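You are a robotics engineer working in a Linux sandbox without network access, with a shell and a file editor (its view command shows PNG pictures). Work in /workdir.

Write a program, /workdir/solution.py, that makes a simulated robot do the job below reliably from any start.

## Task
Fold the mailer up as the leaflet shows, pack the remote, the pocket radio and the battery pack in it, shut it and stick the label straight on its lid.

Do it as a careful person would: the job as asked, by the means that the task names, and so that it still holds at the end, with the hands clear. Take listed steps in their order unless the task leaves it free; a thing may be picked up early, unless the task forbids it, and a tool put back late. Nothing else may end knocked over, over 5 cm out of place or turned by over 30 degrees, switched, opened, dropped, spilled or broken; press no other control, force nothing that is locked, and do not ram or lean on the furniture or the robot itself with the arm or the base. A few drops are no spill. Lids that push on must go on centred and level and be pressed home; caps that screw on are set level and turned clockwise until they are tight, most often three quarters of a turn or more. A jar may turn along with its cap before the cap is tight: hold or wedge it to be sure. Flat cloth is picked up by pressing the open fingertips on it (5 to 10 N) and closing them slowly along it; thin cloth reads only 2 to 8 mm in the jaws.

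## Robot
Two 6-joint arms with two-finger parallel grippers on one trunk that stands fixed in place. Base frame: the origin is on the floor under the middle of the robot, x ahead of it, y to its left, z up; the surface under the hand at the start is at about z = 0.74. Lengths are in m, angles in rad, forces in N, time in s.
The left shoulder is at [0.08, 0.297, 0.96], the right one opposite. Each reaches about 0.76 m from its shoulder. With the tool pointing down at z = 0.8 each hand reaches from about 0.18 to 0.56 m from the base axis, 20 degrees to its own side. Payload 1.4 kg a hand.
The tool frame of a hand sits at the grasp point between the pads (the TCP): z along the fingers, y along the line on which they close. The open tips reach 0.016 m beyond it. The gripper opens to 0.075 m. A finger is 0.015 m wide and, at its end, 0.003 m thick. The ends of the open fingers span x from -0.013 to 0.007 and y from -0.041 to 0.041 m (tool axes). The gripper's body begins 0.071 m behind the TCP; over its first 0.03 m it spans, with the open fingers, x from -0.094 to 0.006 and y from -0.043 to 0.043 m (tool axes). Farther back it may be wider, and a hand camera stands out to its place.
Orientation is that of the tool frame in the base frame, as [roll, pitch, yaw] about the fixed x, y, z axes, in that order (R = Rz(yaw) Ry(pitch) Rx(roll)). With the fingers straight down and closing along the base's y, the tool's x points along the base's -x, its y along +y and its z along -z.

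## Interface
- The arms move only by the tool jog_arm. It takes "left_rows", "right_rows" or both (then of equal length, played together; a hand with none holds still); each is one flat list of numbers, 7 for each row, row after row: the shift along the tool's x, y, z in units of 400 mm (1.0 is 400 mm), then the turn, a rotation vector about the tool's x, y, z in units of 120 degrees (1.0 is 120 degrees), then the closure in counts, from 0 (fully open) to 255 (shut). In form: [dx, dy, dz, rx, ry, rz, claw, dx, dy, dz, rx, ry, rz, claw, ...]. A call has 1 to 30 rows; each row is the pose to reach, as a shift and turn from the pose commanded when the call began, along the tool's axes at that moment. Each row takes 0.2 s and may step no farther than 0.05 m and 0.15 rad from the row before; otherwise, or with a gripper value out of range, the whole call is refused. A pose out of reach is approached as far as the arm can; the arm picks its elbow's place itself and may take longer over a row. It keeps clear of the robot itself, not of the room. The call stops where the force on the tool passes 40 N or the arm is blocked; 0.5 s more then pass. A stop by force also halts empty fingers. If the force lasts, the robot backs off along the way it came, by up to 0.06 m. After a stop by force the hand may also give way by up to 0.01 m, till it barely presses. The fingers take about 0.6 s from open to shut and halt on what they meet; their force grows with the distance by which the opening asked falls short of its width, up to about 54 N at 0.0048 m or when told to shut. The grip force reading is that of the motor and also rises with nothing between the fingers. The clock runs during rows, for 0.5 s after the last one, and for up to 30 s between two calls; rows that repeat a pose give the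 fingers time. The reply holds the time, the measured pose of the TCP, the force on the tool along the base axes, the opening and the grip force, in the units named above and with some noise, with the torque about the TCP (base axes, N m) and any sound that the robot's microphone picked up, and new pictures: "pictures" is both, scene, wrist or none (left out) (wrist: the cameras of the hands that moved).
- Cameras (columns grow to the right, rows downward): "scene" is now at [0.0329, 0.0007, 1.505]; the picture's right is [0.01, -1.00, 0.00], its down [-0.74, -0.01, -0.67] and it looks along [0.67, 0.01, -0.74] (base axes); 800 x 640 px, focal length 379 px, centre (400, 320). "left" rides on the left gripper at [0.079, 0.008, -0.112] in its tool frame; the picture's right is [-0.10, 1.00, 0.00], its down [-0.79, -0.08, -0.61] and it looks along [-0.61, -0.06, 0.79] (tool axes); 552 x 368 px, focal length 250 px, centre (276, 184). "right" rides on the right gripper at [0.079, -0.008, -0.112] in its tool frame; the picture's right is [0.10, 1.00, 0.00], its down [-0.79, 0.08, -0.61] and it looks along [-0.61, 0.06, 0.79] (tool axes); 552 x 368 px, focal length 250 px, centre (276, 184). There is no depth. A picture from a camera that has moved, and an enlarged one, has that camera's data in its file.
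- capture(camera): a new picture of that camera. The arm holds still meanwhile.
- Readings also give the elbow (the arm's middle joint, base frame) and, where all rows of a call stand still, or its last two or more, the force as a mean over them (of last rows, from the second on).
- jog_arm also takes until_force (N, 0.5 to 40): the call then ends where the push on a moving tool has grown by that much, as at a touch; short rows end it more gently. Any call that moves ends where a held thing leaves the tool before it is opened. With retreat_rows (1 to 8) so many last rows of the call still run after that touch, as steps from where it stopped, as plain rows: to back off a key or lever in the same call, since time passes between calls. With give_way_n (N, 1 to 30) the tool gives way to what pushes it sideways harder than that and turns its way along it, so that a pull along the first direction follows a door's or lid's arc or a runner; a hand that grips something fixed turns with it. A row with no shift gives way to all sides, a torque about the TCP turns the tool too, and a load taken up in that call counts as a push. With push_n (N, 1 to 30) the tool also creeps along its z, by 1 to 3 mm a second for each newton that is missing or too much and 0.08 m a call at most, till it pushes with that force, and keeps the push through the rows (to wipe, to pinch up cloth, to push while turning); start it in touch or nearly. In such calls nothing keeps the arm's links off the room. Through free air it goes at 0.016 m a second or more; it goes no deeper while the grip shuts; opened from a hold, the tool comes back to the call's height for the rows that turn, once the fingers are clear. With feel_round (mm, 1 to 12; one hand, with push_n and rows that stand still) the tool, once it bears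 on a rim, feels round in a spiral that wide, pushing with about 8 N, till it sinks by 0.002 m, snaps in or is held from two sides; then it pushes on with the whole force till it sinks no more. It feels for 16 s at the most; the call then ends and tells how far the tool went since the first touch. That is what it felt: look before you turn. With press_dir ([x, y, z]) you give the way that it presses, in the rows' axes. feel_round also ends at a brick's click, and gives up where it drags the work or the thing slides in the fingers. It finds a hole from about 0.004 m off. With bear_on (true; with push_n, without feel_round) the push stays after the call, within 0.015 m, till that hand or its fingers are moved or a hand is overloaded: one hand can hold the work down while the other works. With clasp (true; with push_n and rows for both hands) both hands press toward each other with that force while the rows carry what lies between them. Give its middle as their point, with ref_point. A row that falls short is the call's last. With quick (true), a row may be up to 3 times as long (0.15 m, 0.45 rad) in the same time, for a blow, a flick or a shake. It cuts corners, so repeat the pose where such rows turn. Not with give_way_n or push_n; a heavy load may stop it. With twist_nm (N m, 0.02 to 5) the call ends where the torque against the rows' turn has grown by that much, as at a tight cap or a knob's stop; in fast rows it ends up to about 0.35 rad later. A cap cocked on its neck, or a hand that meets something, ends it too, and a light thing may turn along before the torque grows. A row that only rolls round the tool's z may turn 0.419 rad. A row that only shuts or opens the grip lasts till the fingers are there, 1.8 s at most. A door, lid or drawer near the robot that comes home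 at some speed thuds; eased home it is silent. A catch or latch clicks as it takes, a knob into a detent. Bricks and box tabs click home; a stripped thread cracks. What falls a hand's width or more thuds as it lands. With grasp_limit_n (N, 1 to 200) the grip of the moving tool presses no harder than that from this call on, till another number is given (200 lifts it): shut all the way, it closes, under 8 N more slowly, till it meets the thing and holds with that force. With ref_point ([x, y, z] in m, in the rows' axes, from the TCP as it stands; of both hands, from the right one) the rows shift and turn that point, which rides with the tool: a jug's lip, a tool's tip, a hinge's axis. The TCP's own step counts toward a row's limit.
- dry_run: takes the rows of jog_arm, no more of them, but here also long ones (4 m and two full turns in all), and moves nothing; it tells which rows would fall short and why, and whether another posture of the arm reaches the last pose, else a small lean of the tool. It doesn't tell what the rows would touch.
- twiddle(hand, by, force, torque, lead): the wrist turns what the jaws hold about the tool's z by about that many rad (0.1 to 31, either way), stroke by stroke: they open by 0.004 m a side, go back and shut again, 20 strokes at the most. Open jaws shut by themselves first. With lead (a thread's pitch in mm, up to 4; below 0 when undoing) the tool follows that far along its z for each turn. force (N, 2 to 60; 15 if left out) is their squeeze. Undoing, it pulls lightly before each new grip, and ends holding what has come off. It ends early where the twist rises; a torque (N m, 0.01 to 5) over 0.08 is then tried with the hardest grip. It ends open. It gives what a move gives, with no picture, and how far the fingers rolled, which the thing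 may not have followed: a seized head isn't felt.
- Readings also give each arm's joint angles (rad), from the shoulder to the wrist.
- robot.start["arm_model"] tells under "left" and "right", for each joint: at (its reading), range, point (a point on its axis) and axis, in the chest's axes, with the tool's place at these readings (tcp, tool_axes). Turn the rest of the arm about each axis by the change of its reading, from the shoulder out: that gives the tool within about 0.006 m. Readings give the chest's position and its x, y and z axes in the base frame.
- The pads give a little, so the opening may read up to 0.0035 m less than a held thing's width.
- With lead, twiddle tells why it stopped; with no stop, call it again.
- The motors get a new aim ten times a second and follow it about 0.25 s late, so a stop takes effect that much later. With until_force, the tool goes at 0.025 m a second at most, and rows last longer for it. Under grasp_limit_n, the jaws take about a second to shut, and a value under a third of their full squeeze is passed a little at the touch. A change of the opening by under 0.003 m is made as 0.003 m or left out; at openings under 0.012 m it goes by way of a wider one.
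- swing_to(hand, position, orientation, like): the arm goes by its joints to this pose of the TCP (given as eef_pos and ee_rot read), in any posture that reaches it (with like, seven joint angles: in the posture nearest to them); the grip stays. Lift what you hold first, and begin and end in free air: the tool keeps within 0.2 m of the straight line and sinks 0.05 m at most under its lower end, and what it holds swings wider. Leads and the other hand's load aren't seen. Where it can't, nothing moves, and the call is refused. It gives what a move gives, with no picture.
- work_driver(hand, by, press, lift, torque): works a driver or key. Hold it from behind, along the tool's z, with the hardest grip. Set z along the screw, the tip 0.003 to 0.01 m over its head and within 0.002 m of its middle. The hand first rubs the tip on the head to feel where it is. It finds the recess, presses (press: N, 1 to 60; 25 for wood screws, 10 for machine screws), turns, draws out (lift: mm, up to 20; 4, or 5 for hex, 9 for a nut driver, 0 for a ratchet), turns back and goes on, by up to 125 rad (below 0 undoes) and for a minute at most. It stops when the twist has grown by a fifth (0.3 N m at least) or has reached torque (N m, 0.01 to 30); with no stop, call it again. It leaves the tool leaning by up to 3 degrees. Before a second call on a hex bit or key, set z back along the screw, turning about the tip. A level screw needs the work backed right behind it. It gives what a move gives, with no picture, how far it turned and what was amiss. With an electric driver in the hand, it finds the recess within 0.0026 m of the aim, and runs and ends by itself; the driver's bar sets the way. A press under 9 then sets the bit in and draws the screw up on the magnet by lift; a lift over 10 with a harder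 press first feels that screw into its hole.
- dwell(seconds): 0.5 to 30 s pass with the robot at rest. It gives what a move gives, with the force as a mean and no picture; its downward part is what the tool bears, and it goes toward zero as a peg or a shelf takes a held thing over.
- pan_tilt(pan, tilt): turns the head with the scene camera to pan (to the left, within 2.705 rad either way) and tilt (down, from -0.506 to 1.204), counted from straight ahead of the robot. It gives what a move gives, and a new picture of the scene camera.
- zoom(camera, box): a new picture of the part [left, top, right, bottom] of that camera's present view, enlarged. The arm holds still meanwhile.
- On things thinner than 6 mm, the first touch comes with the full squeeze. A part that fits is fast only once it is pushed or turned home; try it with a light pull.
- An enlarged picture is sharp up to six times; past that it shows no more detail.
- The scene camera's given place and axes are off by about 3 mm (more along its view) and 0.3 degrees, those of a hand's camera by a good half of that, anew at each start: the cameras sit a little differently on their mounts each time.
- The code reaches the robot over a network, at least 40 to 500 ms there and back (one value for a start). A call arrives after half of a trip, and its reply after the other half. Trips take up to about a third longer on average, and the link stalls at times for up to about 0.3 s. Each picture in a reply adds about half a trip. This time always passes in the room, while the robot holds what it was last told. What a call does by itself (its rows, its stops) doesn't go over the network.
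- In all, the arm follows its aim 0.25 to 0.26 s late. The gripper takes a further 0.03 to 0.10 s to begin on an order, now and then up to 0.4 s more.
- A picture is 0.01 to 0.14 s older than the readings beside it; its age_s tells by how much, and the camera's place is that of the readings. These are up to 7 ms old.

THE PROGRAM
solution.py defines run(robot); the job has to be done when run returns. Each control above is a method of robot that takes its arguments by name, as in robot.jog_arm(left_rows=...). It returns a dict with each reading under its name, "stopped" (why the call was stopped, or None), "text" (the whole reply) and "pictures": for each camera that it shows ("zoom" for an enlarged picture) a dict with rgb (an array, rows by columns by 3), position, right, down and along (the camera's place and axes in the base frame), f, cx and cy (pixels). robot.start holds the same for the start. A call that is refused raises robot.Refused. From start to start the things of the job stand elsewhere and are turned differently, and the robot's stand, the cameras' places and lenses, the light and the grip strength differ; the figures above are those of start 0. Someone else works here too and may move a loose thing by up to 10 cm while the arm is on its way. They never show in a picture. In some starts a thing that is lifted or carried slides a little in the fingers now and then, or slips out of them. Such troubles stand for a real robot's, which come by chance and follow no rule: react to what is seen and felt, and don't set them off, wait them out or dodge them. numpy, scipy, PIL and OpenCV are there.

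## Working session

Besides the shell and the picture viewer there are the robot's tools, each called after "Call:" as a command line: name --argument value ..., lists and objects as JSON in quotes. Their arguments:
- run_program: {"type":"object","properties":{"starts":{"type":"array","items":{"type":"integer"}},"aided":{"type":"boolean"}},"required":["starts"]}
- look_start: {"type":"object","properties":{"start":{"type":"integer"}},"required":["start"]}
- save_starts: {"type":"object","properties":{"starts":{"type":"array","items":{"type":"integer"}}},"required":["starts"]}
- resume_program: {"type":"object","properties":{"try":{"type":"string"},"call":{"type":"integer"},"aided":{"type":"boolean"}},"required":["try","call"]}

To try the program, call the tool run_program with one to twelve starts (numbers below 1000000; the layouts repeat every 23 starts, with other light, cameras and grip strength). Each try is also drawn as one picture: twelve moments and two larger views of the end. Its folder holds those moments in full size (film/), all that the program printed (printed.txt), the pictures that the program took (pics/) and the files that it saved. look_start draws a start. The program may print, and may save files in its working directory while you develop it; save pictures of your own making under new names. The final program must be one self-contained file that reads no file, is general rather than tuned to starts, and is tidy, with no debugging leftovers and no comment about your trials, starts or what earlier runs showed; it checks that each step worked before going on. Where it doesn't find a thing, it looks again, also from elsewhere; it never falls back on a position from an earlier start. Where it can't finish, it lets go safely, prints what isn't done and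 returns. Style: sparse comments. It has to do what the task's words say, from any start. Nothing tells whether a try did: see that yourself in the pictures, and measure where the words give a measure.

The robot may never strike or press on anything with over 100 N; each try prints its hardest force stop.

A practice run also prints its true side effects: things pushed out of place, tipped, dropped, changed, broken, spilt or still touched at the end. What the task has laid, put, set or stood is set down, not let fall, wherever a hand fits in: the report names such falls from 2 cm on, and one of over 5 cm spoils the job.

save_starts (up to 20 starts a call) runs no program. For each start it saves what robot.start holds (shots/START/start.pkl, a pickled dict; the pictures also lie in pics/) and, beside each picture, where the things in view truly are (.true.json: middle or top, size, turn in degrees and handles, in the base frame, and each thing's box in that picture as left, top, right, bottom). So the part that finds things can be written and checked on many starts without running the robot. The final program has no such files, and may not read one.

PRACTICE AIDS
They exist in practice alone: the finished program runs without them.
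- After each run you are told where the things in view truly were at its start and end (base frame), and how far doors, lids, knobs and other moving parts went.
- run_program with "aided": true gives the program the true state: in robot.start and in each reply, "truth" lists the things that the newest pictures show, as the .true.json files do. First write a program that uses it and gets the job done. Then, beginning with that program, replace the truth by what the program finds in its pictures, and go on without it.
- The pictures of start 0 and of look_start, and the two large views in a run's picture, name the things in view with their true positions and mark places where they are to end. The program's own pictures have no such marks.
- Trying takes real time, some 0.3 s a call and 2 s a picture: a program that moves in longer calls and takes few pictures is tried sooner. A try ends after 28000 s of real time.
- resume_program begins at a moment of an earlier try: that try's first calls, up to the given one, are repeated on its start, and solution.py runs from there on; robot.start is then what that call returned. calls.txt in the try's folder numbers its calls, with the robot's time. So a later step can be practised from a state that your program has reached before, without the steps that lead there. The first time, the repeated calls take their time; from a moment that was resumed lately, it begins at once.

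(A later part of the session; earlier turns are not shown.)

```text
truly, at the start (base frame, m): mailer middle [0.459, -0.134, 0.741], turned -34.0 degrees; remote middle [0.408, 0.365, 0.748], turned -96.0 degrees; mailer inside top [0.462, -0.131, 0.743], turned -34.0 degrees; pocket radio middle [0.323, 0.372, 0.749], turned 76.0 degrees; battery pack middle [0.583, 0.234, 0.748], turned 78.0 degrees; label middle [0.461, -0.424, 0.815], turned -114.0 degrees; mailer left back ear middle [0.405, 0.017, 0.741], turned to 0.0 degrees (shut 90.0, open 0.0); mailer left inner wall middle [0.287, -0.019, 0.741], turned to 0.0 degrees (shut 90.0, open 0.0); mailer left lid wing middle [0.47, 0.091, 0.741], turned to 0.0 degrees (shut 90.0, open 0.0); mailer left wall top middle [0.317, -0.038, 0.741], turned to 0.0 degrees (shut 90.0, open 0.0); mailer left outer wall middle [0.346, -0.058, 0.741], turned to 0.0 degrees (shut 90.0, open 0.0); label feeder middle [0.485, -0.435, 0.777], turned -114.0 degrees; mailer back wall middle [0.513, -0.054, 0.741], turned to -0.0 degrees (shut 90.0, open 0.0); mailer left front ear middle [0.299, -0.141, 0.741], turned to -0.0 degrees (shut 90.0, open 0.0); mailer lid middle [0.566, 0.025, 0.741], turned to -0.0 degrees (shut 90.0, open 0.0); mailer front wall middle [0.406, -0.214, 0.741], turned to 0.0 degrees (shut 90.0, open 0.0)
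truly, at the end (base frame, m): mailer middle [0.426, 0.262, 0.741], turned -60.0 degrees; remote middle [0.465, 0.28, 0.751], turned 120.0 degrees; pocket radio middle [0.431, 0.214, 0.752], turned -61.0 degrees; battery pack middle [0.382, 0.297, 0.751], turned 28.0 degrees; label middle [0.461, -0.424, 0.815], turned -114.0 degrees; mailer left lid wing middle [0.378, 0.34, 0.821], turned to 90.8 degrees (shut 90.0, open 0.0); mailer left wall top middle [0.377, 0.349, 0.807], turned to 81.3 degrees (shut 90.0, open 0.0); mailer left outer wall middle [0.375, 0.352, 0.774], turned to 89.6 degrees (shut 90.0, open 0.0); mailer left inner wall middle [0.378, 0.346, 0.776], turned to 98.0 degrees (shut 90.0, open 0.0); mailer tuck flap middle [0.365, 0.227, 0.872], turned to 37.1 degrees (shut 90.0, open 0.0); mailer left back ear middle [0.407, 0.366, 0.772], turned to 89.6 degrees (shut 90.0, open 0.0); mailer lid middle [0.435, 0.267, 0.841], turned to 55.8 degrees (shut 90.0, open 0.0); label feeder middle [0.485, -0.435, 0.777], turned -114.0 degrees; mailer front wall middle [0.371, 0.231, 0.774], turned to 91.2 degrees (shut 90.0, open 0.0); mailer back wall middle [0.481, 0.294, 0.774], turned to 91.1 degrees (shut 90.0, open 0.0); mailer right lid wing middle [0.469, 0.18, 0.821], turned to 89.0 degrees (shut 90.0, open 0.0)
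truly, parts that move: mailer left back ear turns from 90 (shut) to 0 (open) degrees: 0 at the start, -0.9 to 152.9 on the way, 89.6 at the end; mailer left inner wall turns from 90 (shut) to 0 (open) degrees: 0 at the start, 0 to 109.9 on the way, 98 at the end; mailer left lid wing turns from 90 (shut) to 0 (open) degrees: 0 at the start, -0.9 to 155.7 on the way, 90.8 at the end; mailer left wall top turns from 90 (shut) to 0 (open) degrees: 0 at the start, -6.7 to 97.5 on the way, 81.3 at the end; mailer left outer wall turns from 90 (shut) to 0 (open) degrees: 0 at the start, -0.1 to 90.9 on the way, 89.6 at the end; mailer back wall turns from 90 (shut) to 0 (open) degrees: -0 at the start, -0.8 to 142.5 on the way, 91.1 at the end; mailer left front ear turns from 90 (shut) to 0 (open) degrees: -0 at the start, -3.4 to 152 on the way, 89.6 at the end; mailer lid turns from 90 (shut) to 0 (open) degrees: -0 at the start, -42.9 to 88 on the way, 55.8 at the end
GAVE UP shut the lid ['insist:2286']

start 7: the program ran to its end; ended at 342 s after 155 calls; force stops 0; side effects: none; picture: runs/052_start7/film.png
truly, at the start (base frame, m): mailer middle [0.415, -0.078, 0.741], turned -86.0 degrees; remote middle [0.583, 0.295, 0.748], turned 92.0 degrees; mailer inside top [0.419, -0.078, 0.743], turned -86.0 degrees; pocket radio middle [0.312, 0.284, 0.749], turned 96.0 degrees; battery pack middle [0.566, 0.155, 0.748], turned -42.0 degrees; label middle [0.486, -0.407, 0.815], turned -80.0 degrees; mailer front wall middle [0.319, -0.085, 0.741], turned to 0.0 degrees (shut 90.0, open 0.0); mailer right front ear middle [0.329, -0.213, 0.741], turned to -0.0 degrees (shut 90.0, open 0.0); mailer right outer wall middle [0.425, -0.214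, 0.741], turned to 0.0 degrees (shut 90.0, open 0.0); mailer left front ear middle [0.311, 0.043, 0.741], turned to -0.0 degrees (shut 90.0, open 0.0); mailer right wall top middle [0.427, -0.25, 0.741], turned to 0.0 degrees (shut 90.0, open 0.0); mailer right inner wall middle [0.43, -0.285, 0.741], turned to 0.0 degrees (shut 90.0, open 0.0); mailer back wall middle [0.511, -0.071, 0.741], turned to -0.0 degrees (shut 90.0, open 0.0); mailer left outer wall middle [0.405, 0.057, 0.741], turned to 0.0 degrees (shut 90.0, open 0.0); mailer right back ear middle [0.519, -0.2, 0.741], turned to 0.0 degrees (shut 90.0, open 0.0); mailer left wall top middle [0.403, 0.093, 0.741], turned to 0.0 degrees (shut 90.0, open 0.0)
truly, at the end (base frame, m): mailer middle [0.447, -0.002, 0.742], turned -84.0 degrees; remote middle [0.485, 0.334, 0.748], turned 90.0 degrees; mailer inside top [0.451, -0.002, 0.743], turned -84.0 degrees; pocket radio middle [0.305, 0.32, 0.749], turned 91.0 degrees; battery pack middle [0.405, 0.363, 0.748], turned 0.0 degrees; mailer front wall middle [0.351, -0.011, 0.745], turned to 5.6 degrees (shut 90.0, open 0.0); mailer right front ear middle [0.365, -0.139, 0.745], turned to 0.6 degrees (shut 90.0, open 0.0); mailer right outer wall middle [0.46, -0.137, 0.742], turned to 0.1 degrees (shut 90.0, open 0.0); mailer right wall top middle [0.463, -0.173, 0.742], turned to -0.1 degrees (shut 90.0, open 0.0); mailer left front ear middle [0.34, 0.117, 0.745], turned to 0.2 degrees (shut 90.0, open 0.0); mailer right inner wall middle [0.467, -0.208, 0.742], turned to 0.0 degrees (shut 90.0, open 0.0); mailer left outer wall middle [0.433, 0.133, 0.742], turned to 0.1 degrees (shut 90.0, open 0.0); mailer back wall middle [0.543, 0.008, 0.742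], turned to -0.1 degrees (shut 90.0, open 0.0); mailer left wall top middle [0.43, 0.169, 0.742], turned to 0.5 degrees (shut 90.0, open 0.0); mailer left back ear middle [0.529, 0.135, 0.742], turned to 0.1 degrees (shut 90.0, open 0.0); mailer left inner wall middle [0.426, 0.204, 0.742], turned to -0.0 degrees (shut 90.0, open 0.0)
truly, parts that move: mailer front wall turns from 90 (shut) to 0 (open) degrees: 0 at the start, 0 to 18.8 on the way, 5.6 at the end; mailer right front ear turns from 90 (shut) to 0 (open) degrees: -0 at the start, -0 to 0.6 on the way, 0.6 at the end; mailer right outer wall turns from 90 (shut) to 0 (open) degrees: 0 at the start, 0 to 0.3 on the way, 0.1 at the end; mailer left front ear turns from 90 (shut) to 0 (open) degrees: -0 at the start, -0 to 0.2 on the way, 0.2 at the end; mailer right wall top turns from 90 (shut) to 0 (open) degrees: 0 at the start, -0.4 to 0 on the way, -0.1 at the end; mailer right inner wall turns from 90 (shut) to 0 (open) degrees: 0 at the start, 0 to 0.4 on the way, 0 at the end; mailer back wall turns from 90 (shut) to 0 (open) degrees: -0 at the start, -0.1 to -0 on the way, -0.1 at the end; mailer left outer wall turns from 90 (shut) to 0 (open) degrees: 0 at the start, 0 to 0.1 on the way, 0.1 at the end
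GAVE UP crease the front wall ['insist:2286']

start 8: the program ran to its end; ended at 788 s after 381 calls; force stops 1, the hardest at 40 N; side effects: none; picture: runs/052_start8/film.png
truly, at the start (base frame, m): mailer middle [0.468, 0.08, 0.741], turned -149.0 degrees; remote middle [0.489, 0.441, 0.748], turned 2.0 degrees; mailer inside top [0.47, 0.077, 0.743], turned -149.0 degrees; pocket radio middle [0.337, 0.304, 0.749], turned 157.0 degrees; battery pack middle [0.465, 0.342, 0.748], turned -20.0 degrees; label middle [0.461, -0.322, 0.815], turned -127.0 degrees; label feeder middle [0.482, -0.337, 0.777], turned -127.0 degrees; mailer front wall middle [0.417, 0.162, 0.741], turned to 0.0 degrees (shut 90.0, open 0.0); mailer right front ear middle [0.308, 0.094, 0.741], turned to -0.0 degrees (shut 90.0, open 0.0); mailer left front ear middle [0.528, 0.229, 0.741], turned to -0.0 degrees (shut 90.0, open 0.0); mailer right lid wing middle [0.469, -0.145, 0.741], turned to 0.0 degrees (shut 90.0, open 0.0); mailer right outer wall middle [0.352, 0.009, 0.741], turned to 0.0 degrees (shut 90.0, open 0.0); mailer left outer wall middle [0.584, 0.151, 0.741], turned to 0.0 degrees (shut 90.0, open 0.0); mailer right wall top middle [0.321, -0.009, 0.741], turned to 0.0 degrees (shut 90.0, open 0.0); mailer left wall top middle [0.614, 0.17, 0.741], turned to 0.0 degrees (shut 90.0, open 0.0); mailer right back ear middle [0.408, -0.068, 0.741], turned to 0.0 degrees (shut 90.0, open 0.0)
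truly, at the end (base frame, m): mailer middle [0.382, 0.044, 0.741], turned -90.0 degrees; remote middle [0.418, 0.034, 0.751], turned -91.0 degrees; mailer inside top [0.386, 0.044, 0.743], turned -90.0 degrees; pocket radio middle [0.337, 0.371, 0.749], turned 179.0 degrees; battery pack middle [0.465, 0.342, 0.748], turned -20.0 degrees; label middle [0.461, -0.322, 0.815], turned -127.0 degrees; label feeder middle [0.482, -0.337, 0.777], turned -127.0 degrees; mailer left wall top middle [0.382, 0.144, 0.807], turned to 75.4 degrees (shut 90.0, open 0.0); mailer left outer wall middle [0.382, 0.147, 0.774], turned to 89.7 degrees (shut 90.0, open 0.0); mailer left inner wall middle [0.382, 0.14, 0.776], turned to 103.8 degrees (shut 90.0, open 0.0); mailer left lid wing middle [0.483, 0.159, 0.863], turned to 0.6 degrees (shut 90.0, open 0.0)
truly, parts that move: mailer front wall turns from 90 (shut) to 0 (open) degrees: 0 at the start, -0.1 to 132 on the way, 88.9 at the end; mailer right front ear turns from 90 (shut) to 0 (open) degrees: -0 at the start, -0 to 151 on the way, 89.6 at the end; mailer left front ear turns from 90 (shut) to 0 (open) degrees: -0 at the start, -0 to 149.7 on the way, 89.6 at the end; mailer right lid wing turns from 90 (shut) to 0 (open) degrees: 0 at the start, -4.9 to 0.2 on the way, -1.2 at the end; mailer right outer wall turns from 90 (shut) to 0 (open) degrees: 0 at the start, -0.2 to 90.4 on the way, 89.7 at the end; mailer left outer wall turns from 90 (shut) to 0 (open) degrees: 0 at the start, -0.1 to 90.4 on the way, 89.7 at the end; mailer right wall top turns from 90 (shut) to 0 (open) degrees: 0 at the start, -0.3 to 91.5 on the way, 78.1 at the end; mailer left wall top turns from 90 (shut) to 0 (open) degrees: 0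 at the start, 0 to 96.1 on the way, 75.4 at the end
GAVE UP pack the remote ['insist:2286']

start 9: the program ran to its end; ended at 935 s after 443 calls; force stops 5, the hardest at 47 N; side effects: parcel front is still touched; parcel right side is still touched; parcel right inner is still touched; parcel left inner is still touched; picture: runs/052_start9/film.png
truly, at the start (base frame, m): mailer middle [0.424, -0.166, 0.741], turned -118.0 degrees; remote middle [0.683, 0.225, 0.748], turned 171.0 degrees; mailer inside top [0.427, -0.168, 0.743], turned -118.0 degrees; pocket radio middle [0.689, 0.088, 0.749], turned -171.0 degrees; battery pack middle [0.455, 0.232, 0.748], turned -128.0 degrees; label middle [0.409, -0.461, 0.815], turned -107.0 degrees; mailer front wall middle [0.339, -0.121, 0.741], turned to 0.0 degrees (shut 90.0, open 0.0); mailer right front ear middle [0.279, -0.235, 0.741], turned to -0.0 degrees (shut 90.0, open 0.0); mailer right outer wall middle [0.36, -0.286, 0.741], turned to 0.0 degrees (shut 90.0, open 0.0); mailer right wall top middle [0.343, -0.318, 0.741], turned to 0.0 degrees (shut 90.0, open 0.0); mailer back wall middle [0.509, -0.211, 0.741], turned to -0.0 degrees (shut 90.0, open 0.0); mailer right inner wall middle [0.327, -0.349, 0.741], turned to 0.0 degrees (shut 90.0, open 0.0); mailer right back ear middle [0.448, -0.324, 0.741], turned to 0.0 degrees (shut 90.0, open 0.0); mailer left front ear middle [0.4, -0.008, 0.741], turned to -0.0 degrees (shut 90.0, open 0.0); mailer left outer wall middle [0.488, -0.046, 0.741], turned to 0.0 degrees (shut 90.0, open 0.0); mailer left wall top middle [0.504, -0.014, 0.741], turned to 0.0 degrees (shut 90.0, open 0.0)
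truly, at the end (base frame, m): mailer middle [0.434, 0.052, 0.742], turned -89.0 degrees; remote middle [0.456, 0.369, 0.748], turned 180.0 degrees; pocket radio middle [0.461, 0.45, 0.749], turned 180.0 degrees; battery pack middle [0.483, 0.289, 0.748], turned -90.0 degrees; mailer front wall middle [0.37, 0.051, 0.774], turned to 89.1 degrees (shut 90.0, open 0.0); mailer right wall top middle [0.435, -0.06, 0.809], turned to 24.4 degrees (shut 90.0, open 0.0); mailer right front ear middle [0.399, -0.049, 0.773], turned to 89.0 degrees (shut 90.0, open 0.0); mailer right inner wall middle [0.435, -0.031, 0.797], turned to 102.0 degrees (shut 90.0, open 0.0); mailer right outer wall middle [0.435, -0.056, 0.774], turned to 82.1 degrees (shut 90.0, open 0.0); mailer left front ear middle [0.398, 0.152, 0.773], turned to 88.2 degrees (shut 90.0, open 0.0); mailer right lid wing middle [0.491, -0.064, 0.869], turned to -1.0 degrees (shut 90.0, open 0.0); mailer left outer wall middle [0.433, 0.181, 0.762], turned to 38.1 degrees (shut 90.0, open 0.0); mailer back wall middle [0.5, 0.052, 0.774], turned to 87.6 degrees (shut 90.0, open 0.0); mailer lid middle [0.49, 0.052, 0.868], turned to 12.8 degrees (shut 90.0, open 0.0); mailer left wall top middle [0.433, 0.208, 0.785], turned to 19.5 degrees (shut 90.0, open 0.0); mailer left inner wall middle [0.433, 0.224, 0.816], turned to 5.9 degrees (shut 90.0, open 0.0)
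truly, parts that move: mailer front wall turns from 90 (shut) to 0 (open) degrees: 0 at the start, 0 to 137.1 on the way, 89.1 at the end; mailer right front ear turns from 90 (shut) to 0 (open) degrees: -0 at the start, -4.7 to 150.2 on the way, 89 at the end; mailer right outer wall turns from 90 (shut) to 0 (open) degrees: 0 at the start, -0.4 to 90.6 on the way, 82.1 at the end; mailer right wall top turns from 90 (shut) to 0 (open) degrees: 0 at the start, -1.2 to 71 on the way, 24.4 at the end; mailer back wall turns from 90 (shut) to 0 (open) degrees: -0 at the start, -0.8 to 143.2 on the way, 87.6 at the end; mailer right inner wall turns from 90 (shut) to 0 (open) degrees: 0 at the start, 0 to 125.2 on the way, 102 at the end; mailer right back ear turns from 90 (shut) to 0 (open) degrees: 0 at the start, -15.6 to 148.7 on the way, 90.1 at the end; mailer left front ear turns from 90 (shut) to 0 (open) degrees: -0 at the start, -4.7 to 152.5 on the way, 88.2 at the end
GAVE UP lock the right side ['insist:2286']

start 10: the program ran to its end; ended at 1261 s after 530 calls; force stops 1, the hardest at 40 N; side effects: none; picture: runs/052_start10/film.png
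truly, at the start (base frame, m): mailer middle [0.391, -0.102, 0.741], turned -87.0 degrees; remote middle [0.361, 0.38, 0.748], turned -149.0 degrees; mailer inside top [0.395, -0.101, 0.743], turned -87.0 degrees; pocket radio middle [0.286, 0.229, 0.749], turned -46.0 degrees; battery pack middle [0.539, 0.112, 0.748], turned -2.0 degrees; label middle [0.362, -0.46, 0.815], turned -52.0 degrees; mailer right front ear middle [0.303, -0.235, 0.741], turned to -0.0 degrees (shut 90.0, open 0.0); mailer right outer wall middle [0.398, -0.237, 0.741], turned to 0.0 degrees (shut 90.0, open 0.0); mailer left inner wall middle [0.381, 0.105, 0.741], turned to 0.0 degrees (shut 90.0, open 0.0); mailer right wall top middle [0.4, -0.273, 0.741], turned to 0.0 degrees (shut 90.0, open 0.0); mailer front wall middle [0.295, -0.107, 0.741], turned to 0.0 degrees (shut 90.0, open 0.0); mailer left wall top middle [0.382, 0.07, 0.741], turned to 0.0 degrees (shut 90.0, open 0.0); mailer right inner wall middle [0.402, -0.308, 0.741], turned to 0.0 degrees (shut 90.0, open 0.0); mailer right back ear middle [0.493, -0.225, 0.741], turned to 0.0 degrees (shut 90.0, open 0.0); mailer left outer wall middle [0.384, 0.034, 0.741], turned to 0.0 degrees (shut 90.0, open 0.0); mailer left front ear middle [0.29, 0.022, 0.741], turned to -0.0 degrees (shut 90.0, open 0.0)
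truly, at the end (base frame, m): mailer middle [0.466, 0.348, 0.741], turned -54.0 degrees; remote middle [0.5, 0.364, 0.751], turned 126.0 degrees; pocket radio middle [0.469, 0.303, 0.752], turned -53.0 degrees; battery pack middle [0.416, 0.378, 0.751], turned -54.0 degrees; label middle [0.478, 0.342, 0.845], turned -53.0 degrees; mailer left lid wing middle [0.408, 0.42, 0.821], turned to 89.0 degrees (shut 90.0, open 0.0); mailer left wall top middle [0.407, 0.428, 0.807], turned to 83.3 degrees (shut 90.0, open 0.0); label feeder middle [0.383, -0.443, 0.777], turned -52.0 degrees; mailer tuck flap middle [0.41, 0.306, 0.866], turned to 48.1 degrees (shut 90.0, open 0.0); mailer left outer wall middle [0.405, 0.431, 0.774], turned to 89.6 degrees (shut 90.0, open 0.0); mailer left inner wall middle [0.409, 0.425, 0.775], turned to 96.0 degrees (shut 90.0, open 0.0); mailer lid middle [0.474, 0.354, 0.84], turned to 56.0 degrees (shut 90.0, open 0.0); mailer front wall middle [0.415, 0.31, 0.774], turned to 90.8 degrees (shut 90.0, open 0.0); mailer back wall middle [0.517, 0.385, 0.774], turned to 91.1 degrees (shut 90.0, open 0.0); mailer right lid wing middle [0.518, 0.271, 0.821], turned to 88.3 degrees (shut 90.0, open 0.0); mailer right wall top middle [0.526, 0.267, 0.807], turned to 82.6 degrees (shut 90.0, open 0.0)
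truly, parts that move: mailer right front ear turns from 90 (shut) to 0 (open) degrees: -0 at the start, -6 to 154.5 on the way, 89.6 at the end; mailer right outer wall turns from 90 (shut) to 0 (open) degrees: 0 at the start, -0.3 to 90.4 on the way, 89.6 at the end; mailer left inner wall turns from 90 (shut) to 0 (open) degrees: 0 at the start, -7.9 to 107.8 on the way, 96 at the end; mailer right wall top turns from 90 (shut) to 0 (open) degrees: 0 at the start, -0.6 to 98 on the way, 82.6 at the end; mailer front wall turns from 90 (shut) to 0 (open) degrees: 0 at the start, 0 to 137.8 on the way, 90.8 at the end; mailer left wall top turns from 90 (shut) to 0 (open) degrees: 0 at the start, -0.1 to 99.3 on the way, 83.3 at the end; mailer right inner wall turns from 90 (shut) to 0 (open) degrees: 0 at the start, 0 to 101.2 on the way, 96.7 at the end; mailer right back ear turns from 90 (shut) to 0 (open) degrees: 0 at the start, -22.5 to 157.8 on the way, 89.6 at the end
GAVE UP stick the label on ['insist:2286']

start 11: the program ran to its end; ended at 1063 s after 454 calls; force stops 2, the hardest at 40 N; side effects: none; picture: runs/052_start11/film.png
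truly, at the start (base frame, m): mailer middle [0.421, 0.061, 0.741], turned -60.0 degrees; remote middle [0.629, 0.506, 0.748], turned -86.0 degrees; mailer inside top [0.424, 0.063, 0.743], turned -60.0 degrees; pocket radio middle [0.362, 0.342, 0.749], turned 143.0 degrees; battery pack middle [0.486, 0.521, 0.748], turned 176.0 degrees; label middle [0.539, -0.327, 0.815], turned -72.0 degrees; mailer front wall middle [0.337, 0.013, 0.741], turned to 0.0 degrees (shut 90.0, open 0.0); mailer left front ear middle [0.274, 0.125, 0.741], turned to -0.0 degrees (shut 90.0, open 0.0); mailer right front ear middle [0.403, -0.098, 0.741], turned to -0.0 degrees (shut 90.0, open 0.0); mailer left outer wall middle [0.353, 0.179, 0.741], turned to 0.0 degrees (shut 90.0, open 0.0); mailer left wall top middle [0.335, 0.21, 0.741], turned to 0.0 degrees (shut 90.0, open 0.0); mailer right outer wall middle [0.489, -0.057, 0.741], turned to 0.0 degrees (shut 90.0, open 0.0); mailer left inner wall middle [0.317, 0.24, 0.741], turned to 0.0 degrees (shut 90.0, open 0.0); mailer right wall top middle [0.507, -0.088, 0.741], turned to 0.0 degrees (shut 90.0, open 0.0); mailer back wall middle [0.505, 0.109, 0.741], turned to -0.0 degrees (shut 90.0, open 0.0); mailer left back ear middle [0.439, 0.22, 0.741], turned to 0.0 degrees (shut 90.0, open 0.0)
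truly, at the end (base frame, m): mailer middle [0.395, -0.022, 0.802], turned -89.0 degrees; remote middle [0.629, 0.506, 0.748], turned -86.0 degrees; mailer inside top [0.397, -0.022, 0.799], turned -89.0 degrees; pocket radio middle [0.366, 0.373, 0.749], turned 135.0 degrees; battery pack middle [0.486, 0.521, 0.748], turned 176.0 degrees; label middle [0.539, -0.327, 0.815], turned -72.0 degrees; mailer right front ear middle [0.411, -0.13, 0.886], turned to 72.8 degrees (shut 90.0, open 0.0); mailer right wall top middle [0.446, -0.168, 0.818], turned to 30.5 degrees (shut 90.0, open 0.0); mailer right outer wall middle [0.42, -0.146, 0.81], turned to 49.0 degrees (shut 90.0, open 0.0); mailer right inner wall middle [0.465, -0.141, 0.824], turned to 69.8 degrees (shut 90.0, open 0.0); label feeder middle [0.564, -0.319, 0.777], turned -72.0 degrees; mailer left front ear middle [0.409, 0.088, 0.886], turned to 70.6 degrees (shut 90.0, open 0.0); mailer left wall top middle [0.439, 0.131, 0.817], turned to 19.5 degrees (shut 90.0, open 0.0)
truly, parts that move: mailer front wall turns from 90 (shut) to 0 (open) degrees: 0 at the start, 0 to 132.9 on the way, 43.2 at the end; mailer left front ear turns from 90 (shut) to 0 (open) degrees: -0 at the start, -3.9 to 149.7 on the way, 70.6 at the end; mailer right front ear turns from 90 (shut) to 0 (open) degrees: -0 at the start, -1.8 to 154.8 on the way, 72.8 at the end; mailer left outer wall turns from 90 (shut) to 0 (open) degrees: 0 at the start, 0 to 93.9 on the way, 41.5 at the end; mailer left wall top turns from 90 (shut) to 0 (open) degrees: 0 at the start, 0 to 59.5 on the way, 19.5 at the end; mailer right outer wall turns from 90 (shut) to 0 (open) degrees: 0 at the start, -0.1 to 91.4 on the way, 49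 at the end; mailer left inner wall turns from 90 (shut) to 0 (open) degrees: 0 at the start, -0.1 to 122.1 on the way, 71.8 at the end; mailer right wall top turns from 90 (shut) to 0 (open) degrees: 0 at the start, -0.3 to 62.8 on the way, 30.5 at the end
GAVE UP lock the left side ['insist:2286']
```

```bash
cd /workdir; for s in 1 4; do echo "#### $s"; awk '/== STEP 2/{p=1} p' runs/052_start$s/log.txt | cut -c1-190 | head -60; done
```

```text
#### 1
== STEP 2 crease the front wall
68 down [  31.6719 -136.5649    0.8694] r [28 -100 8] aim [30 -101 2] F [0 -0 3] (395 128 -92) 
69 touch [  38.5447 -125.4658    0.981 ] r [34 -88 8] aim [51 -82 1] F [-4 -1 2] (397 128 -91) 
70 pressed [  40.9725 -131.6146   -2.6764] r [36 -94 1] aim [97 -133 -57] F [4 -3 22] (402 127 -91) 
71 squeezed 0.0665 [  42.0048 -128.0216   -2.2688] r [37 -95 1] aim [97 -133 -57] F [1 -1 20] (403 127 -91) 
72 lifted 0.0561 0.1 [  42.2229 -119.2079   17.2587] r [37 -92 11] aim [82 -108 -48] F [4 -5 20] (404 127 -91) 
73 waited 0.0561 r [37 -92 11] aim [82 -108 -48] F [2 -2 19] (404 127 -91) 
77 LOOK14 try 0 share 0.89  at [401 127 -91] moved [6 -1 1] err [-5 -0 -1] front:1/0 | 
crease the front wall: 14 degrees short
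82 down [  31.1322 -138.0663    0.7978] r [27 -101 8] aim [30 -102 2] F [2 -1 5] (406 127 -90) 
83 touch [  42.4701 -119.0604    1.3255] r [39 -82 9] aim [51 -82 1] F [-6 4 -1] (415 125 -89) 
84 pressed [  45.5559 -131.1923   -2.6124] r [41 -94 1] aim [99 -137 -58] F [3 -2 19] (418 125 -89) 
85 squeezed 0.0661 [  45.7551 -128.871    -2.408 ] r [41 -96 1] aim [99 -137 -58] F [1 -2 21] (419 125 -89) 
86 lifted 0.0601 15.2 [  45.886  -121.9588   18.2155] r [40 -92 12] aim [84 -110 -48] F [3 -5 19] (420 125 -89) front=19
87 lifted 0.0601 14.4 [  45.5799 -114.5329   32.2218] r [40 -87 19] aim [75 -90 -50] F [4 -6 18] (420 125 -89) front=32
88 lifted 0.0599 14.1 [  45.4487 -114.0021   32.8159] r [40 -87 19] aim [74 -88 -50] F [0 -3 18] (420 125 -89) 
89 waited 0.0599 r [40 -87 19] aim [74 -88 -50] F [0 -4 19] (420 125 -89) 
93 LOOK15 try 0 share 0.88  at [416 125 -89] moved [5 -2 2] err [-5 0 0] front:13/14 | front=14
crease the front wall: 2 degrees short
98 down [  32.1869 -136.0469    0.3721] r [28 -99 7] aim [30 -102 2] F [5 -3 6] (421 125 -89) 
99 touch [  39.5962 -126.323     0.711 ] r [35 -89 8] aim [50 -81 2] F [-3 -0 2] (421 125 -89) 
100 touch [  45.3913 -119.5035    0.9145] r [41 -82 8] aim [55 -75 2] F [-4 1 2] (426 123 -88) 
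101 pressed [  47.3216 -132.2158   -2.6787] r [42 -95 0] aim [99 -138 -59] F [3 -3 21] (428 123 -88) 
102 squeezed 0.0672 [  46.9624 -130.0729   -2.6903] r [42 -96 1] aim [99 -138 -59] F [-1 -2 21] (429 123 -88) 
103 lifted 0.0588 13.9 [  46.9934 -120.2398   19.1514] r [41 -91 13] aim [84 -108 -50] F [-2 -1 19] (429 123 -88) front=35
104 lifted 0.0587 13.2 [  46.5948 -113.4552   31.7494] r [41 -87 19] aim [75 -89 -51] F [2 -5 18] (429 123 -88) front=48
105 lifted 0.0587 12.7 [  46.3675 -113.7008   31.5694] r [41 -87 19] aim [76 -91 -50] F [-2 1 19] (429 123 -88) 
106 waited 0.0587 r [41 -87 19] aim [76 -91 -50] F [-2 2 17] (430 123 -88) 
  ! 107 jog_arm ['stopped in row 3 (right hand): the held thing left the tool; the commanded pose is now the measured one']
112 LOOK16 try 0 share 0.89  at [428 123 -88] moved [6 -2 1] err [-5 -1 -0] front:23/24 | front=24
CHECKPOINT 3 call 112 clock 230.5 real 638
== STEP 3 crease the back wall
  choose the lid l [30.0, 0.4] room 2 slack 0.39 wingL:2@0/fin9
115 seesaw r [31 -114 3] aim [36 -116 -14] F [7 -3 6] (431 123 -88 t13) front=13
117 under l [-102 218 51] aim [-104 220 53] F [-1 4 -2] (432 123 -88 t7) wingL=3 front=19
  choose a place to hold the mailer r [0.0, 25.0, 140.0, 45.0, -60.0] room 16 slack 1.09
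  ! 119 jog_arm ['stopped in row 12 (right hand): the arm was blocked; the commanded pose is now the measured one']
crease the back wall: a hand met something
128 LOOK17 try 0 share 0.89  at [408 117 -84] moved [-20 -7 4] err [-4 -0 -0] back:-0/nan | 
  choose the lid l [20.0, 0.4] room 6 slack 0.37
131 seesaw r [36 -123 3] aim [36 -117 -12] F [6 -5 7] (411 117 -84 t13) front=13
133 under l [-100 215 49] aim [-103 218 49] F [-1 4 -1] (412 116 -84 t7) front=19
  choose a place to hold the mailer r [0.0, 25.0, 140.0, 45.0, -60.0] room 16 slack 1.05
  ! 135 jog_arm ['stopped in row 12 (right hand): the arm was blocked; the commanded pose is now the measured one']
crease the back wall: a hand met something
144 LOOK18 try 0 share 0.89  at [406 118 -83] moved [-2 1 1] err [-4 -0 -0] back:-0/nan | 
  choose the lid l [20.0, 0.4] room 6 slack 0.41
147 seesaw r [36 -123 3] aim [35 -117 -12] F [2 -2 8] (409 117 -83 t13) front=12
149 under l [-101 216 48] aim [-103 218 49] F [-2 2 -3] (410 117 -83 t6) front=19
  choose a place to hold the mailer r [0.0, 25.0, 140.0, 45.0, -60.0] room 16 slack 1.03
  ! 151 jog_arm ['stopped in row 12 (right hand): the arm was blocked; the commanded pose is now the measured one']
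crease the back wall: a hand met something
160 LOOK19 try 0 share 0.89  at [405 119 -82] moved [-1 2 1] err [-4 0 -0] back:-0/nan | 
slide {'left': array([-0.14 , -0.06 ,  0.003]), 'right': array([ 0.2  , -0.02 ,  0.003])} 3 [0.39 0.13] -90.0
163 down l [-140 -64 2] aim [-141 -64 -4] F [-0 0 4] (409 119 -82) 
163 down r [204 -31 2] aim [203 -26 -12] F [-1 2 8] (409 119 -82) 
164 slid lag [ 3.1151 -2.0192  0.7414] l [-168 -55 2] aim [-176 -52 -3] F [3 3 2] (399 130 -87) 
164 slid lag [2.6448 3.0475 0.2303] r [183 -68 3] aim [179 -85 -11] F [0 6 6] (399 130 -87) 
166 LOOK20 try 0 share 0.92  at [394 129 -87] moved [2 0 2] err [-4 -1 -0]  | 
  choose the lid l [25.0, 0.4] room 4 slack 0.42
#### 4
== STEP 2 crease the front wall
56 down [  32.523  -137.3038   -0.3878] r [29 -100 7] aim [30 -102 3] F [-1 1 5] (386 66 -89) 
57 touch [  43.3654 -122.434    -0.4035] r [40 -86 7] aim [49 -84 3] F [-1 0 2] (392 66 -88) 
58 pressed [  46.5205 -132.7136   -2.8474] r [42 -95 0] aim [91 -138 -42] F [-0 1 21] (394 66 -88) 
59 squeezed 0.0661 [  48.3203 -129.826    -2.9915] r [43 -97 0] aim [91 -138 -42] F [1 -1 21] (394 66 -88) 
60 lifted 0.0602 15.2 [  47.6611 -123.0307   18.9944] r [42 -94 12] aim [76 -109 -32] F [-0 -4 18] (394 66 -88) front=20
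61 lifted 0.0602 14.8 [  47.4404 -116.5008   32.0941] r [42 -89 19] aim [68 -89 -34] F [1 -5 19] (394 66 -88) front=32
62 lifted 0.0598 14.6 [  47.2749 -107.8705   42.5159] r [42 -84 24] aim [64 -73 -40] F [2 -5 20] (394 66 -88) front=44
63 waited 0.0598 r [42 -84 24] aim [64 -73 -40] F [-1 -2 18] (394 66 -88) 
67 LOOK11 try 0 share 0.89  at [392 61 -88] moved [2 -1 1] err [-3 -5 -0] front:21/21 | front=21
CHECKPOINT 3 call 67 clock 137.0 real 408
== STEP 3 crease the back wall
  choose the lid l [20.0, 0.4] room 6 slack 0.41
70 seesaw r [32 -113 2] aim [35 -116 -9] F [6 -5 6] (393 66 -88 t11) front=11
72 under l [-101 215 49] aim [-103 217 51] F [-0 4 -1] (394 65 -88 t6) front=17
  choose a place to hold the mailer r [0.0, 25.0, 140.0, 45.0, -60.0] room 16 slack 1.03
  ! 74 jog_arm ['stopped in row 10 (right hand): the arm was blocked; the commanded pose is now the measured one']
crease the back wall: a hand met something
83 LOOK12 try 0 share 0.90  at [377 63 -84] moved [-15 2 4] err [-3 -4 -0] back:0/nan | 
  choose the lid l [20.0, 0.4] room 6 slack 0.42
86 seesaw r [36 -123 2] aim [35 -116 -8] F [2 -1 8] (378 67 -84 t11) front=11
88 under l [-102 215 45] aim [-103 218 48] F [-0 2 -2] (379 67 -84 t5) wingL=3 front=17
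  choose a place to hold the mailer r [0.0, 25.0, 140.0, 45.0, -60.0] room 16 slack 0.99
  ! 90 jog_arm ['stopped in row 10 (right hand): the arm was blocked; the commanded pose is now the measured one']
crease the back wall: a hand met something
99 LOOK13 try 0 share 0.89  at [374 63 -83] moved [-3 0 1] err [-2 -4 0] back:-0/nan | 
slide {'left': array([-0.14 , -0.06 ,  0.003]), 'right': array([ 0.2  , -0.02 ,  0.003])} 3 [0.39 0.06] -89.99999999999999
102 down l [-142 -64 3] aim [-142 -65 -3] F [0 -1 4] (376 67 -83) 
102 down r [205 -32 2] aim [202 -25 -8] F [2 -2 10] (376 67 -83) 
103 slid lag [ 3.5349 -1.4935  0.2907] l [-143 -24 3] aim [-141 -9 -2] F [3 -1 1] (383 67 -85) 
103 slid lag [3.1729 4.7735 0.4457] r [206 -37 3] aim [206 -54 -9] F [-1 4 8] (383 67 -85) 
105 LOOK14 try 0 share 0.91  at [380 62 -85] moved [-8 2 4] err [-3 -5 -0]  | 
slide {'left': array([-0.14 , -0.06 ,  0.003]), 'right': array([ 0.2  , -0.02 ,  0.003])} 3 [0.39 0.06] -90.0
108 down l [-140 -64 2] aim [-142 -65 -3] F [1 -0 8] (383 67 -85) 
108 down r [209 -31 2] aim [202 -25 -8] F [-0 -3 10] (383 67 -85) 
109 slid lag [ 3.5612 -0.0852  0.7209] l [-142 -36 2] aim [-142 -21 -2] F [-1 -8 6] (386 66 -86) 
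109 slid lag [5.0522 6.2171 0.6982] r [207 -35 2] aim [206 -50 -9] F [2 4 7] (386 66 -86) 
111 LOOK15 try 0 share 0.91  at [383 62 -87] moved [-6 2 3] err [-3 -4 -1]  | 
  choose the lid l [20.0, 0.4] room 6 slack 0.41
114 seesaw r [38 -122 2] aim [35 -116 -8] F [5 -3 8] (384 66 -86 t11) front=11 wingL=0
116 under l [-101 217 46] aim [-103 218 48] F [-0 2 -1] (385 66 -86 t6) front=17
  choose a place to hold the mailer r [0.0, 25.0, 140.0, 45.0, -60.0] room 16 slack 1.00
  ! 118 jog_arm ['stopped in row 10 (right hand): the arm was blocked; the commanded pose is now the measured one']
crease the back wall: a hand met something
127 LOOK16 try 0 share 0.90  at [378 61 -85] moved [-5 -1 2] err [-3 -4 0] back:0/nan | 
  choose the lid l [20.0, 0.4] room 6 slack 0.42
130 seesaw r [37 -124 2] aim [35 -116 -8] F [4 -2 8] (379 65 -85 t11) front=11
132 under l [-102 216 45] aim [-103 218 48] F [1 4 -2] (381 65 -85 t5) wingL=3 front=17
  choose a place to hold the mailer r [0.0, 25.0, 140.0, 45.0, -60.0] room 16 slack 0.99
  ! 134 jog_arm ['stopped in row 10 (right hand): the arm was blocked; the commanded pose is now the measured one']
crease the back wall: a hand met something
143 LOOK17 try 0 share 0.89  at [375 61 -83] moved [-3 -0 2] err [-3 -4 -0] back:0/nan | 
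  choose the lid l [20.0, 0.4] room 6 slack 0.43
146 seesaw r [38 -123 2] aim [34 -116 -8] F [-3 2 8] (376 65 -83 t11) front=11
148 under l [-102 216 46] aim [-103 218 47] F [-1 2 -1] (377 65 -83 t5) front=17
  choose a place to hold the mailer r [0.0, 25.0, 140.0, 45.0, -60.0] room 16 slack 0.98
  ! 150 jog_arm ['stopped in row 10 (right hand): the arm was blocked; the commanded pose is now the measured one']
crease the back wall: a hand met something
GAVE UP crease the back wall ['insist:2286']
```

```bash
cd /workdir; cat src/c_robot.py
```

```text
# ---------------------------------------------------------------- the robot
TABLE = 0.74
TIP = 0.016
OPEN, SHUT = 0, 255
STIFFNESS = vec(80, 80, 80, 15, 10, 10)
LAG = vec(2.8, 6.0, 5.0, 2.6, 3.6, 3.8) / 1000


class Trouble(Exception):
    pass


def claw_for(gap):
    return float(np.clip(255 * (1 - gap / 0.075), 0, 255))


def gap_for(claw):
    return 0.075 * (1 - claw / SHUT)


def tool_at(tip, along, x_hint):
    """Tool pose with the shut fingertips at tip, the fingers along `along` and the camera toward x_hint."""
    z = unit(along)
    x = unit(x_hint - z * (z @ x_hint))
    return pose(np.array([x, np.cross(z, x), z]).T, tip - TIP * z)


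def heading(azimuth, tilt):
    """Unit vector that leans from straight down by tilt toward azimuth (degrees)."""
    a, t = rad(azimuth), rad(tilt)
    return vec(np.sin(t) * np.cos(a), np.sin(t) * np.sin(a), -np.cos(t))


def shifted(T, d):
    return pose(T[:3, :3], T[:3, 3] + d)


def hand_hulls(gap):
    """Convex pieces of the gripper, in the tool frame."""
    def slabs(*cuts):
        return np.array([(x, y, z) for z, xs, ys in cuts for x in xs for y in ys]) / 1000
    h, out = 500 * gap, []
    for s in (-1, 1):
        cuts = [(15, (-6, 6.5), (s * h, s * (h + 2.5))), (-15, (-35, 7), (s * h, s * (h + 8))),
                (-58, (-78, 7), (s * (h + 3), s * (h + 27))), (-76, (-94, 7), (s * (h + 3), s * (h + 27)))]
        out += [slabs(*cuts[:2]), slabs(*cuts[1:])]
    return out + [slabs((-68, (-94, 7), (-45, 45)), (-98, (-94, 7), (-45, 45))),
                  slabs((-98, (-92, -15), (-29, 29)), (-160, (-73, -15), (-29, 29))),
                  slabs((-117, (-15, 75), (-12, 12)), (-127, (-15, 75), (-12, 12))),
                  slabs((-104, (72, 100), (-20, 20)), (-136, (72, 100), (-20, 20)))]


# Balls that cover an arm stretched ahead: link, x, z, radius (mm).
STRETCHED = vec(0, 0, np.pi / 2, 0, np.pi / 2, 0)
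ARM_BALLS = np.array([(2, 80, 1224, 55), (2, 135, 1275, 40), (2, 190, 1284, 36), (2, 245, 1284, 36), (2, 295, 1284, 38),
                      (2, 338, 1277, 47), (3, 366, 1313, 35), (3, 399, 1345, 42), (4, 408, 1284, 36), (5, 445, 1284, 32)])


FINGER_BALLS = [(x, y, z, r, room) for xs, y, z, r, room in (
    ((-3, 3.5), 1.5, 12, 3.5, -99), ((-13, 3), 2.5, 2, 4, -99), ((-26, -12, 2.5), 4, -12, 5, -3), ((-39, -20, 0), 7, -28, 7.5, 0),
    ((-55, -30, -4), 12, -47, 11, 4), ((-76, -42, -6), 15, -66, 13, 8)) for x in xs]
BODY_BALLS = ([(x, y, -83, 16, 8) for x in (-80, -55, -31, -7) for y in (-31, 31)] + [(-44, 0, -120, 30, 8)]
              + [(x, 0, -120, r, 8) for x, r in ((5, 13), (30, 12), (55, 12), (86, 22))])
# The clearance that each ball should have while the fingertips work.
ROOM = np.array([12] * len(ARM_BALLS) + [b[4] for b in BODY_BALLS + 2 * FINGER_BALLS]) / 1000


def hand_balls(gap):
    fingers = [(x, s * (500 * gap + y), z, r) for s in (-1, 1) for x, y, z, r, _ in FINGER_BALLS]
    return np.array([b[:4] for b in BODY_BALLS] + fingers) / 1000


def balls_at(T, points, radius):
    return np.c_[apply(T, points), np.broadcast_to(radius, len(points))]


def gap_to_balls(A, B):
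    """For each ball of A, the gap to the nearest ball of B."""
    B = B.reshape(-1, 4)
    d = (A[..., :3] ** 2).sum(-1)[..., None] + (B[:, :3] ** 2).sum(1) - 2 * A[..., :3] @ B[:, :3].T
    return (np.sqrt(np.maximum(d, 0)) - B[:, 3]).min(-1) - A[..., 3]


def gap_to_blocks(A, blocks):
    """For each ball, the gap to the nearest block; a block is (pose, half sizes)."""
    gap = np.full(A.shape[:-1], np.inf)
    for T, half in blocks:
        d = abs((A[..., :3] - T[:3, 3]) @ T[:3, :3]) - half
        gap = np.minimum(gap, np.sqrt((np.maximum(d, 0) ** 2).sum(-1)) + np.minimum(d.max(-1), 0))
    return gap - A[..., 3]


# The table and the robot's own stand.
FIXED = [(pose(p=middle), vec(1, 1, 1)) for middle in ((0.5, 0, TABLE - 1), (0.175 - 1, 0, 0.872 - 1))]


class Arm:
    """One arm, with a model of how its true pose differs from its readings."""

    def __init__(self, start, hand):
        self.hand, self.side = hand, 1 if hand == 'left' else -1
        self.chain = Chain(start, hand)
        self.error = np.zeros(12)
        self.q = self.chain.at
        self.order = read_pose(start, hand)
        self.lead = np.zeros(6)
        self.claw = claw_for(start[hand + '_finger_gap'])
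        self.mount = inv(self.order) @ View(start['pictures'][hand]).T
        self.camera, self.sights, self.fingertips, self.table = self.mount, [], [], None
        self.load = np.zeros((0, 4))
        self.read(start)
        self.aim_q = self.q

    def read(self, reply):
        seed = np.array(reply[self.hand + '_joint angles'])[Chain.JOINTS]
        self.q = self.chain.solve(read_pose(reply, self.hand), seed, -0.1)[0]
        self.gap, self.force = reply[self.hand + '_finger_gap'], np.array(reply[self.hand + '_wrist_force'])

    def stand(self, e):
        return pose(rot(e[:3]), e[3:6] + self.chain.point[0] - rot(e[:3]) @ self.chain.point[0])

    def true(self, q, e=None):
        e = self.error if e is None else e
        return self.stand(e) @ self.chain.frames(q + e[6:12])[0]

    def joints_for(self, T, seed, margin=0.02):
        off = self.error[6:12]
        q, miss = self.chain.solve(inv(self.stand(self.error)) @ T, seed + off, margin, off)
        return q - off, miss

    def jacobian(self, q, point):
        _, points, axes = self.chain.frames(q + self.error[6:])
        return np.cross(axes, point - points).T

    def pressing(self, T, force, point=None):
        """The aim with which the soft joints hold the tool at T while it exerts this force."""
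        q = self.joints_for(T, self.aim_q)[0]
        return self.true(q + self.jacobian(q, apply(T, [0, 0, TIP]) if point is None else point).T @ force / STIFFNESS)

    def balls(self, q, gap):
        """Middles and radii of balls that cover the arm and hand."""
        home, hand = self.chain.links(STRETCHED), np.vstack([hand_balls(gap), self.load])
        P = np.vstack([[apply(inv(home[k]), vec(x, 300 * self.side, z) / 1000) for k, x, z, _ in ARM_BALLS], apply(self.chain.tool, hand[:, :3])])
        T = (self.stand(self.error) @ self.chain.links(q + self.error[6:]))[..., np.r_[ARM_BALLS[:, 0], [5] * len(hand)], :3, :]
        out = np.empty(T.shape[:-2] + (4,))
        out[..., :3], out[..., 3] = np.einsum('...ij,...j', T, np.c_[P, np.ones(len(P))]), np.r_[ARM_BALLS[:, 3] / 1000, hand[:, 3]]
        return out

    def slack(self, q):
        """How far the nearest joint is from its limit; a nearly straight elbow counts as a limit."""
        return np.minimum(q - self.chain.range[:, 0] - [0, 0, 0.35, 0, 0, 0], self.chain.range[:, 1] - q).min(-1)

    @property
    def now(self):
        return self.true(self.q)

    @property
    def aim(self):
        return self.true(self.aim_q)

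    @property
    def tip(self):
        return apply(self.now, [0, 0, TIP])

    def calibrate(self):
        """Fit the error model, and the camera's place on the hand, to the camera poses seen so far."""
        spread = np.r_[[0.015] * 3, [0.015] * 3, 0.008, 0.008, 0.008, 0.08, 0.008, 0.08]

        def misfit(x):
            camera = self.mount @ pose(rot(x[12:15]), x[15:])
            out = [x[:12] / spread, x[12:15] / 0.003, x[15:] / 0.002]
            for point, ray in self.fingertips:
                seen = apply(inv(camera), point)
                out.append((seen[:2] / seen[2] - ray) / 0.002)
            for q, T, W in self.sights:
                D = inv(T) @ self.true(q, x) @ camera
                out.append(W @ np.r_[rotvec(D[:3, :3]), D[:3, 3]])
            return np.concatenate(out)
        fit = least_squares(misfit, np.r_[self.error, np.zeros(6)], loss='soft_l1', f_scale=2.0)
        self.error = fit.x[:12]
        self.camera = self.mount @ pose(rot(fit.x[12:15]), fit.x[15:])
        return fit.fun[18 + 2 * len(self.fingertips):].reshape(-1, 6)


class Robot:
    def __init__(self, robot):
        self.robot, self.calls = robot, 0
        self.left, self.right = (Arm(robot.start, h) for h in HANDS)
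        self.arms = (self.left, self.right)
        self.head_fix, self.table = np.eye(4), None
        self.head = View(robot.start['pictures']['scene'])
        self.heard = []

    def call(self, name, **args):
        self.calls += 1
        self.reply = getattr(self.robot, name)(**args)
        self.odd(name)
        self.heard += [line for line in self.reply['text'].split('\n') if line.startswith('heard') and 'click' in line]
        if 'left_eef_pos' in self.reply:
            for arm in self.arms:
                arm.read(self.reply)
        return self.reply

    def odd(self, name):
        lines = [l for l in self.reply['text'].split('\n') if l and not l.startswith(('clock', 'left_', 'right_', 'chest', 'head pan', 'left joints', 'right joints', 'stops so far', 'taken', 'hardest press')) and 'cx and cy' not in l]
        if lines:
            print('  !', self.calls, name, lines)

    def swing(self, arm, q):
        P = arm.chain.frames(q)[0]
        self.call('swing_to', hand=arm.hand, position=P[:3, 3].tolist(), orientation=Rotation.from_matrix(P[:3, :3]).as_euler('xyz').tolist(),
                  like=np.insert(q, 2, 0).tolist())
        arm.aim_q, arm.order, arm.lead = q, P, np.zeros(6)

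    def turn_head(self, target):
        d = target - self.head.T[:3, 3]
        tilt = min(1.2, np.arctan2(-d[2], np.hypot(d[0], d[1])))
        self.head = View(self.call('pan_tilt', pan=float(np.arctan2(d[1], d[0])), tilt=float(tilt))['pictures']['scene'])
        return self.head

    def overview(self, points=None, margin=0.1):
        """A picture of the head camera, enlarged round the given points."""
        if points is None:
            view = View(self.call('capture', camera='scene')['pictures']['scene'])
        else:
            uv = self.head.project(points, self.head_fix @ self.head.T)
            middle, size = (uv.max(0) + uv.min(0)) / 2, np.ptp(uv, axis=0) * (1 + 2 * margin)
            half = np.clip(max(size[0] / 10, size[1] / 8), 13.4, 79) * vec(5, 4)
            middle = np.clip(middle, half, vec(self.head.w, self.head.h) - half)
            view = View(self.call('zoom', camera='scene', box=[int(round(b)) for b in np.r_[middle - half, middle + half]])['pictures']['zoom'])
        view.T, view.table = self.head_fix @ self.head.T, self.table
        return view

    def hand_view(self, arm, reply=None):
        reply = reply or self.call('capture', camera=arm.hand)
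        view = View(reply['pictures'][arm.hand], arm.now @ arm.camera)
        view.table = arm.table
        return view

    def play(self, plans, pictures='none', heed_slips=False, **options):
        """Run rows given per arm as lists of (joint angles, claw)."""
        count = max(len(p) for p in plans.values())
        size = -(-count // -(-count // 30))
        for first in range(0, count, size):
            args = {}
            for arm, plan in plans.items():
                rows, origin = [], inv(arm.order)
                for i in range(first, min(count, first + size)):
                    q, arm.claw = plan[min(i, len(plan) - 1)]
                    arm.lead = np.clip(arm.lead + (q - arm.aim_q) / 0.004, -1, 1)
                    arm.aim_q, arm.order = q, arm.chain.frames(q + LAG * arm.lead)[0]
                    D = origin @ arm.order
                    rows += [*(D[:3, 3] / 0.4), *(rotvec(D[:3, :3]) / rad(120)), arm.claw]
                args[arm.hand + '_rows'] = [float(r) for r in rows]
            reply = self.call('jog_arm', pictures=pictures if first + size >= count else 'none', **args, **options)
            if reply['stopped']:
                aims = {a: [(a.aim_q, a.claw)] for a in self.arms}
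                for arm in self.arms:
                    arm.aim_q, arm.order, arm.lead = arm.q, arm.chain.frames(arm.q)[0], np.zeros(6)
                if 'held thing left' not in reply['stopped']:
                    raise Trouble('a hand met something')
                if heed_slips:
                    return reply
                row = first + int(reply['stopped'].split()[3])
                rest = {a: p[min(row, len(p) - 1):] for a, p in plans.items()}
                self.glide({**aims, **{a: p[:1] for a, p in rest.items()}})
                return self.play(rest, pictures, **options)
            short = [a for a in plans if a.hand + ' hand out of reach' in reply['text']]
            for arm in short:
                self.swing(arm, arm.q)
            if short:
                break
        return reply

    def move(self, ways, speed=0.15, rest=0, **options):
        """Move along straight pieces. ways: per arm a list of poses, or of (pose, claw); the lists run in step."""
        ways = {a: [w if isinstance(w, tuple) else (w, None) for w in (way if isinstance(way, list) else [way])]
                for a, way in ways.items()}
        plans = {a: [(a.aim_q, a.claw)] for a in ways}
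        for k in range(max(len(w) for w in ways.values())):
            legs, n = {}, 1
            for arm, way in ways.items():
                q, claw = plans[arm][-1]
                here = arm.true(q)
                goal, new = way[k] if k < len(way) else (here, None)
                d, a = apart(here, goal)
                n = max(n, int(np.ceil(max(d / (0.2 * speed), a / min(0.11, 1.3 * speed)) - 1e-6)))
                legs[arm] = here, goal, claw, claw if new is None else new
            for arm, (here, goal, claw, new) in legs.items():
                for i in range(1, n + 1):
                    q, miss = arm.joints_for(blend(here, goal, i / n), plans[arm][-1][0])
                    self.note_miss(arm, miss, k)
                    plans[arm].append((q, claw + (new - claw) * i / n))
        return self.play({a: p[1:] + [p[-1]] * rest for a, p in plans.items()}, **options)

    def note_miss(self, arm, miss, k):
        if miss > 0.008:
            raise Trouble(f'a pose is out of the {arm.hand} arm\'s reach ({k}, {miss:.3f})')

    def glide(self, routes, **options):
        """Move by the joints. routes: per arm a list of (posture, claw)."""
        plans = {}
        for arm, route in routes.items():
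            plan = [(arm.aim_q, arm.claw)]
            for goal, claw in route:
                n = max(1, int(abs(claw - plan[-1][1]) / 80))
                while True:
                    Q = np.linspace(plan[-1][0], goal, n + 1)
                    T = arm.true(Q)
                    worst = max(max(np.divide(apart(A, B), (0.04, 0.12))) for A, B in zip(T, T[1:]))
                    if worst <= 1:
                        break
                    n = max(n + 1, int(n * worst))
                plan += list(zip(Q, np.linspace(plan[-1][1], claw, n + 1)))[1:]
            plans[arm] = plan[1:]
        return self.play(plans, **options)

    def travel(self, goals, **options):
        """Move by the joints, through free air."""
        routes = {}
        for arm, goal in goals.items():
            goal, claw = goal if isinstance(goal, tuple) else (goal, arm.claw)
            q, miss = arm.joints_for(goal, arm.chain.at)
            self.note_miss(arm, miss, -1)
            routes[arm] = [(q, claw)]
        return self.glide(routes, **options)

    def wait(self, seconds):
        self.call('dwell', seconds=seconds)

    def grip(self, claws, **options):
        return self.play({a: [(a.aim_q, c)] for a, c in claws.items()}, **options)

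    def settle(self, goals, within=0.001, tries=3):
        """Trim the aim until the hands are at their goals."""
        for _ in range(tries):
            ways = {}
            for arm, goal in goals.items():
                e = apply(goal, [0, 0, TIP]) - arm.tip
                if np.linalg.norm(e) > within:
                    ways[arm] = shifted(arm.aim, 0.7 * e * min(1, 0.01 / np.linalg.norm(e)))
            if not ways:
                return
            self.move(ways)
```

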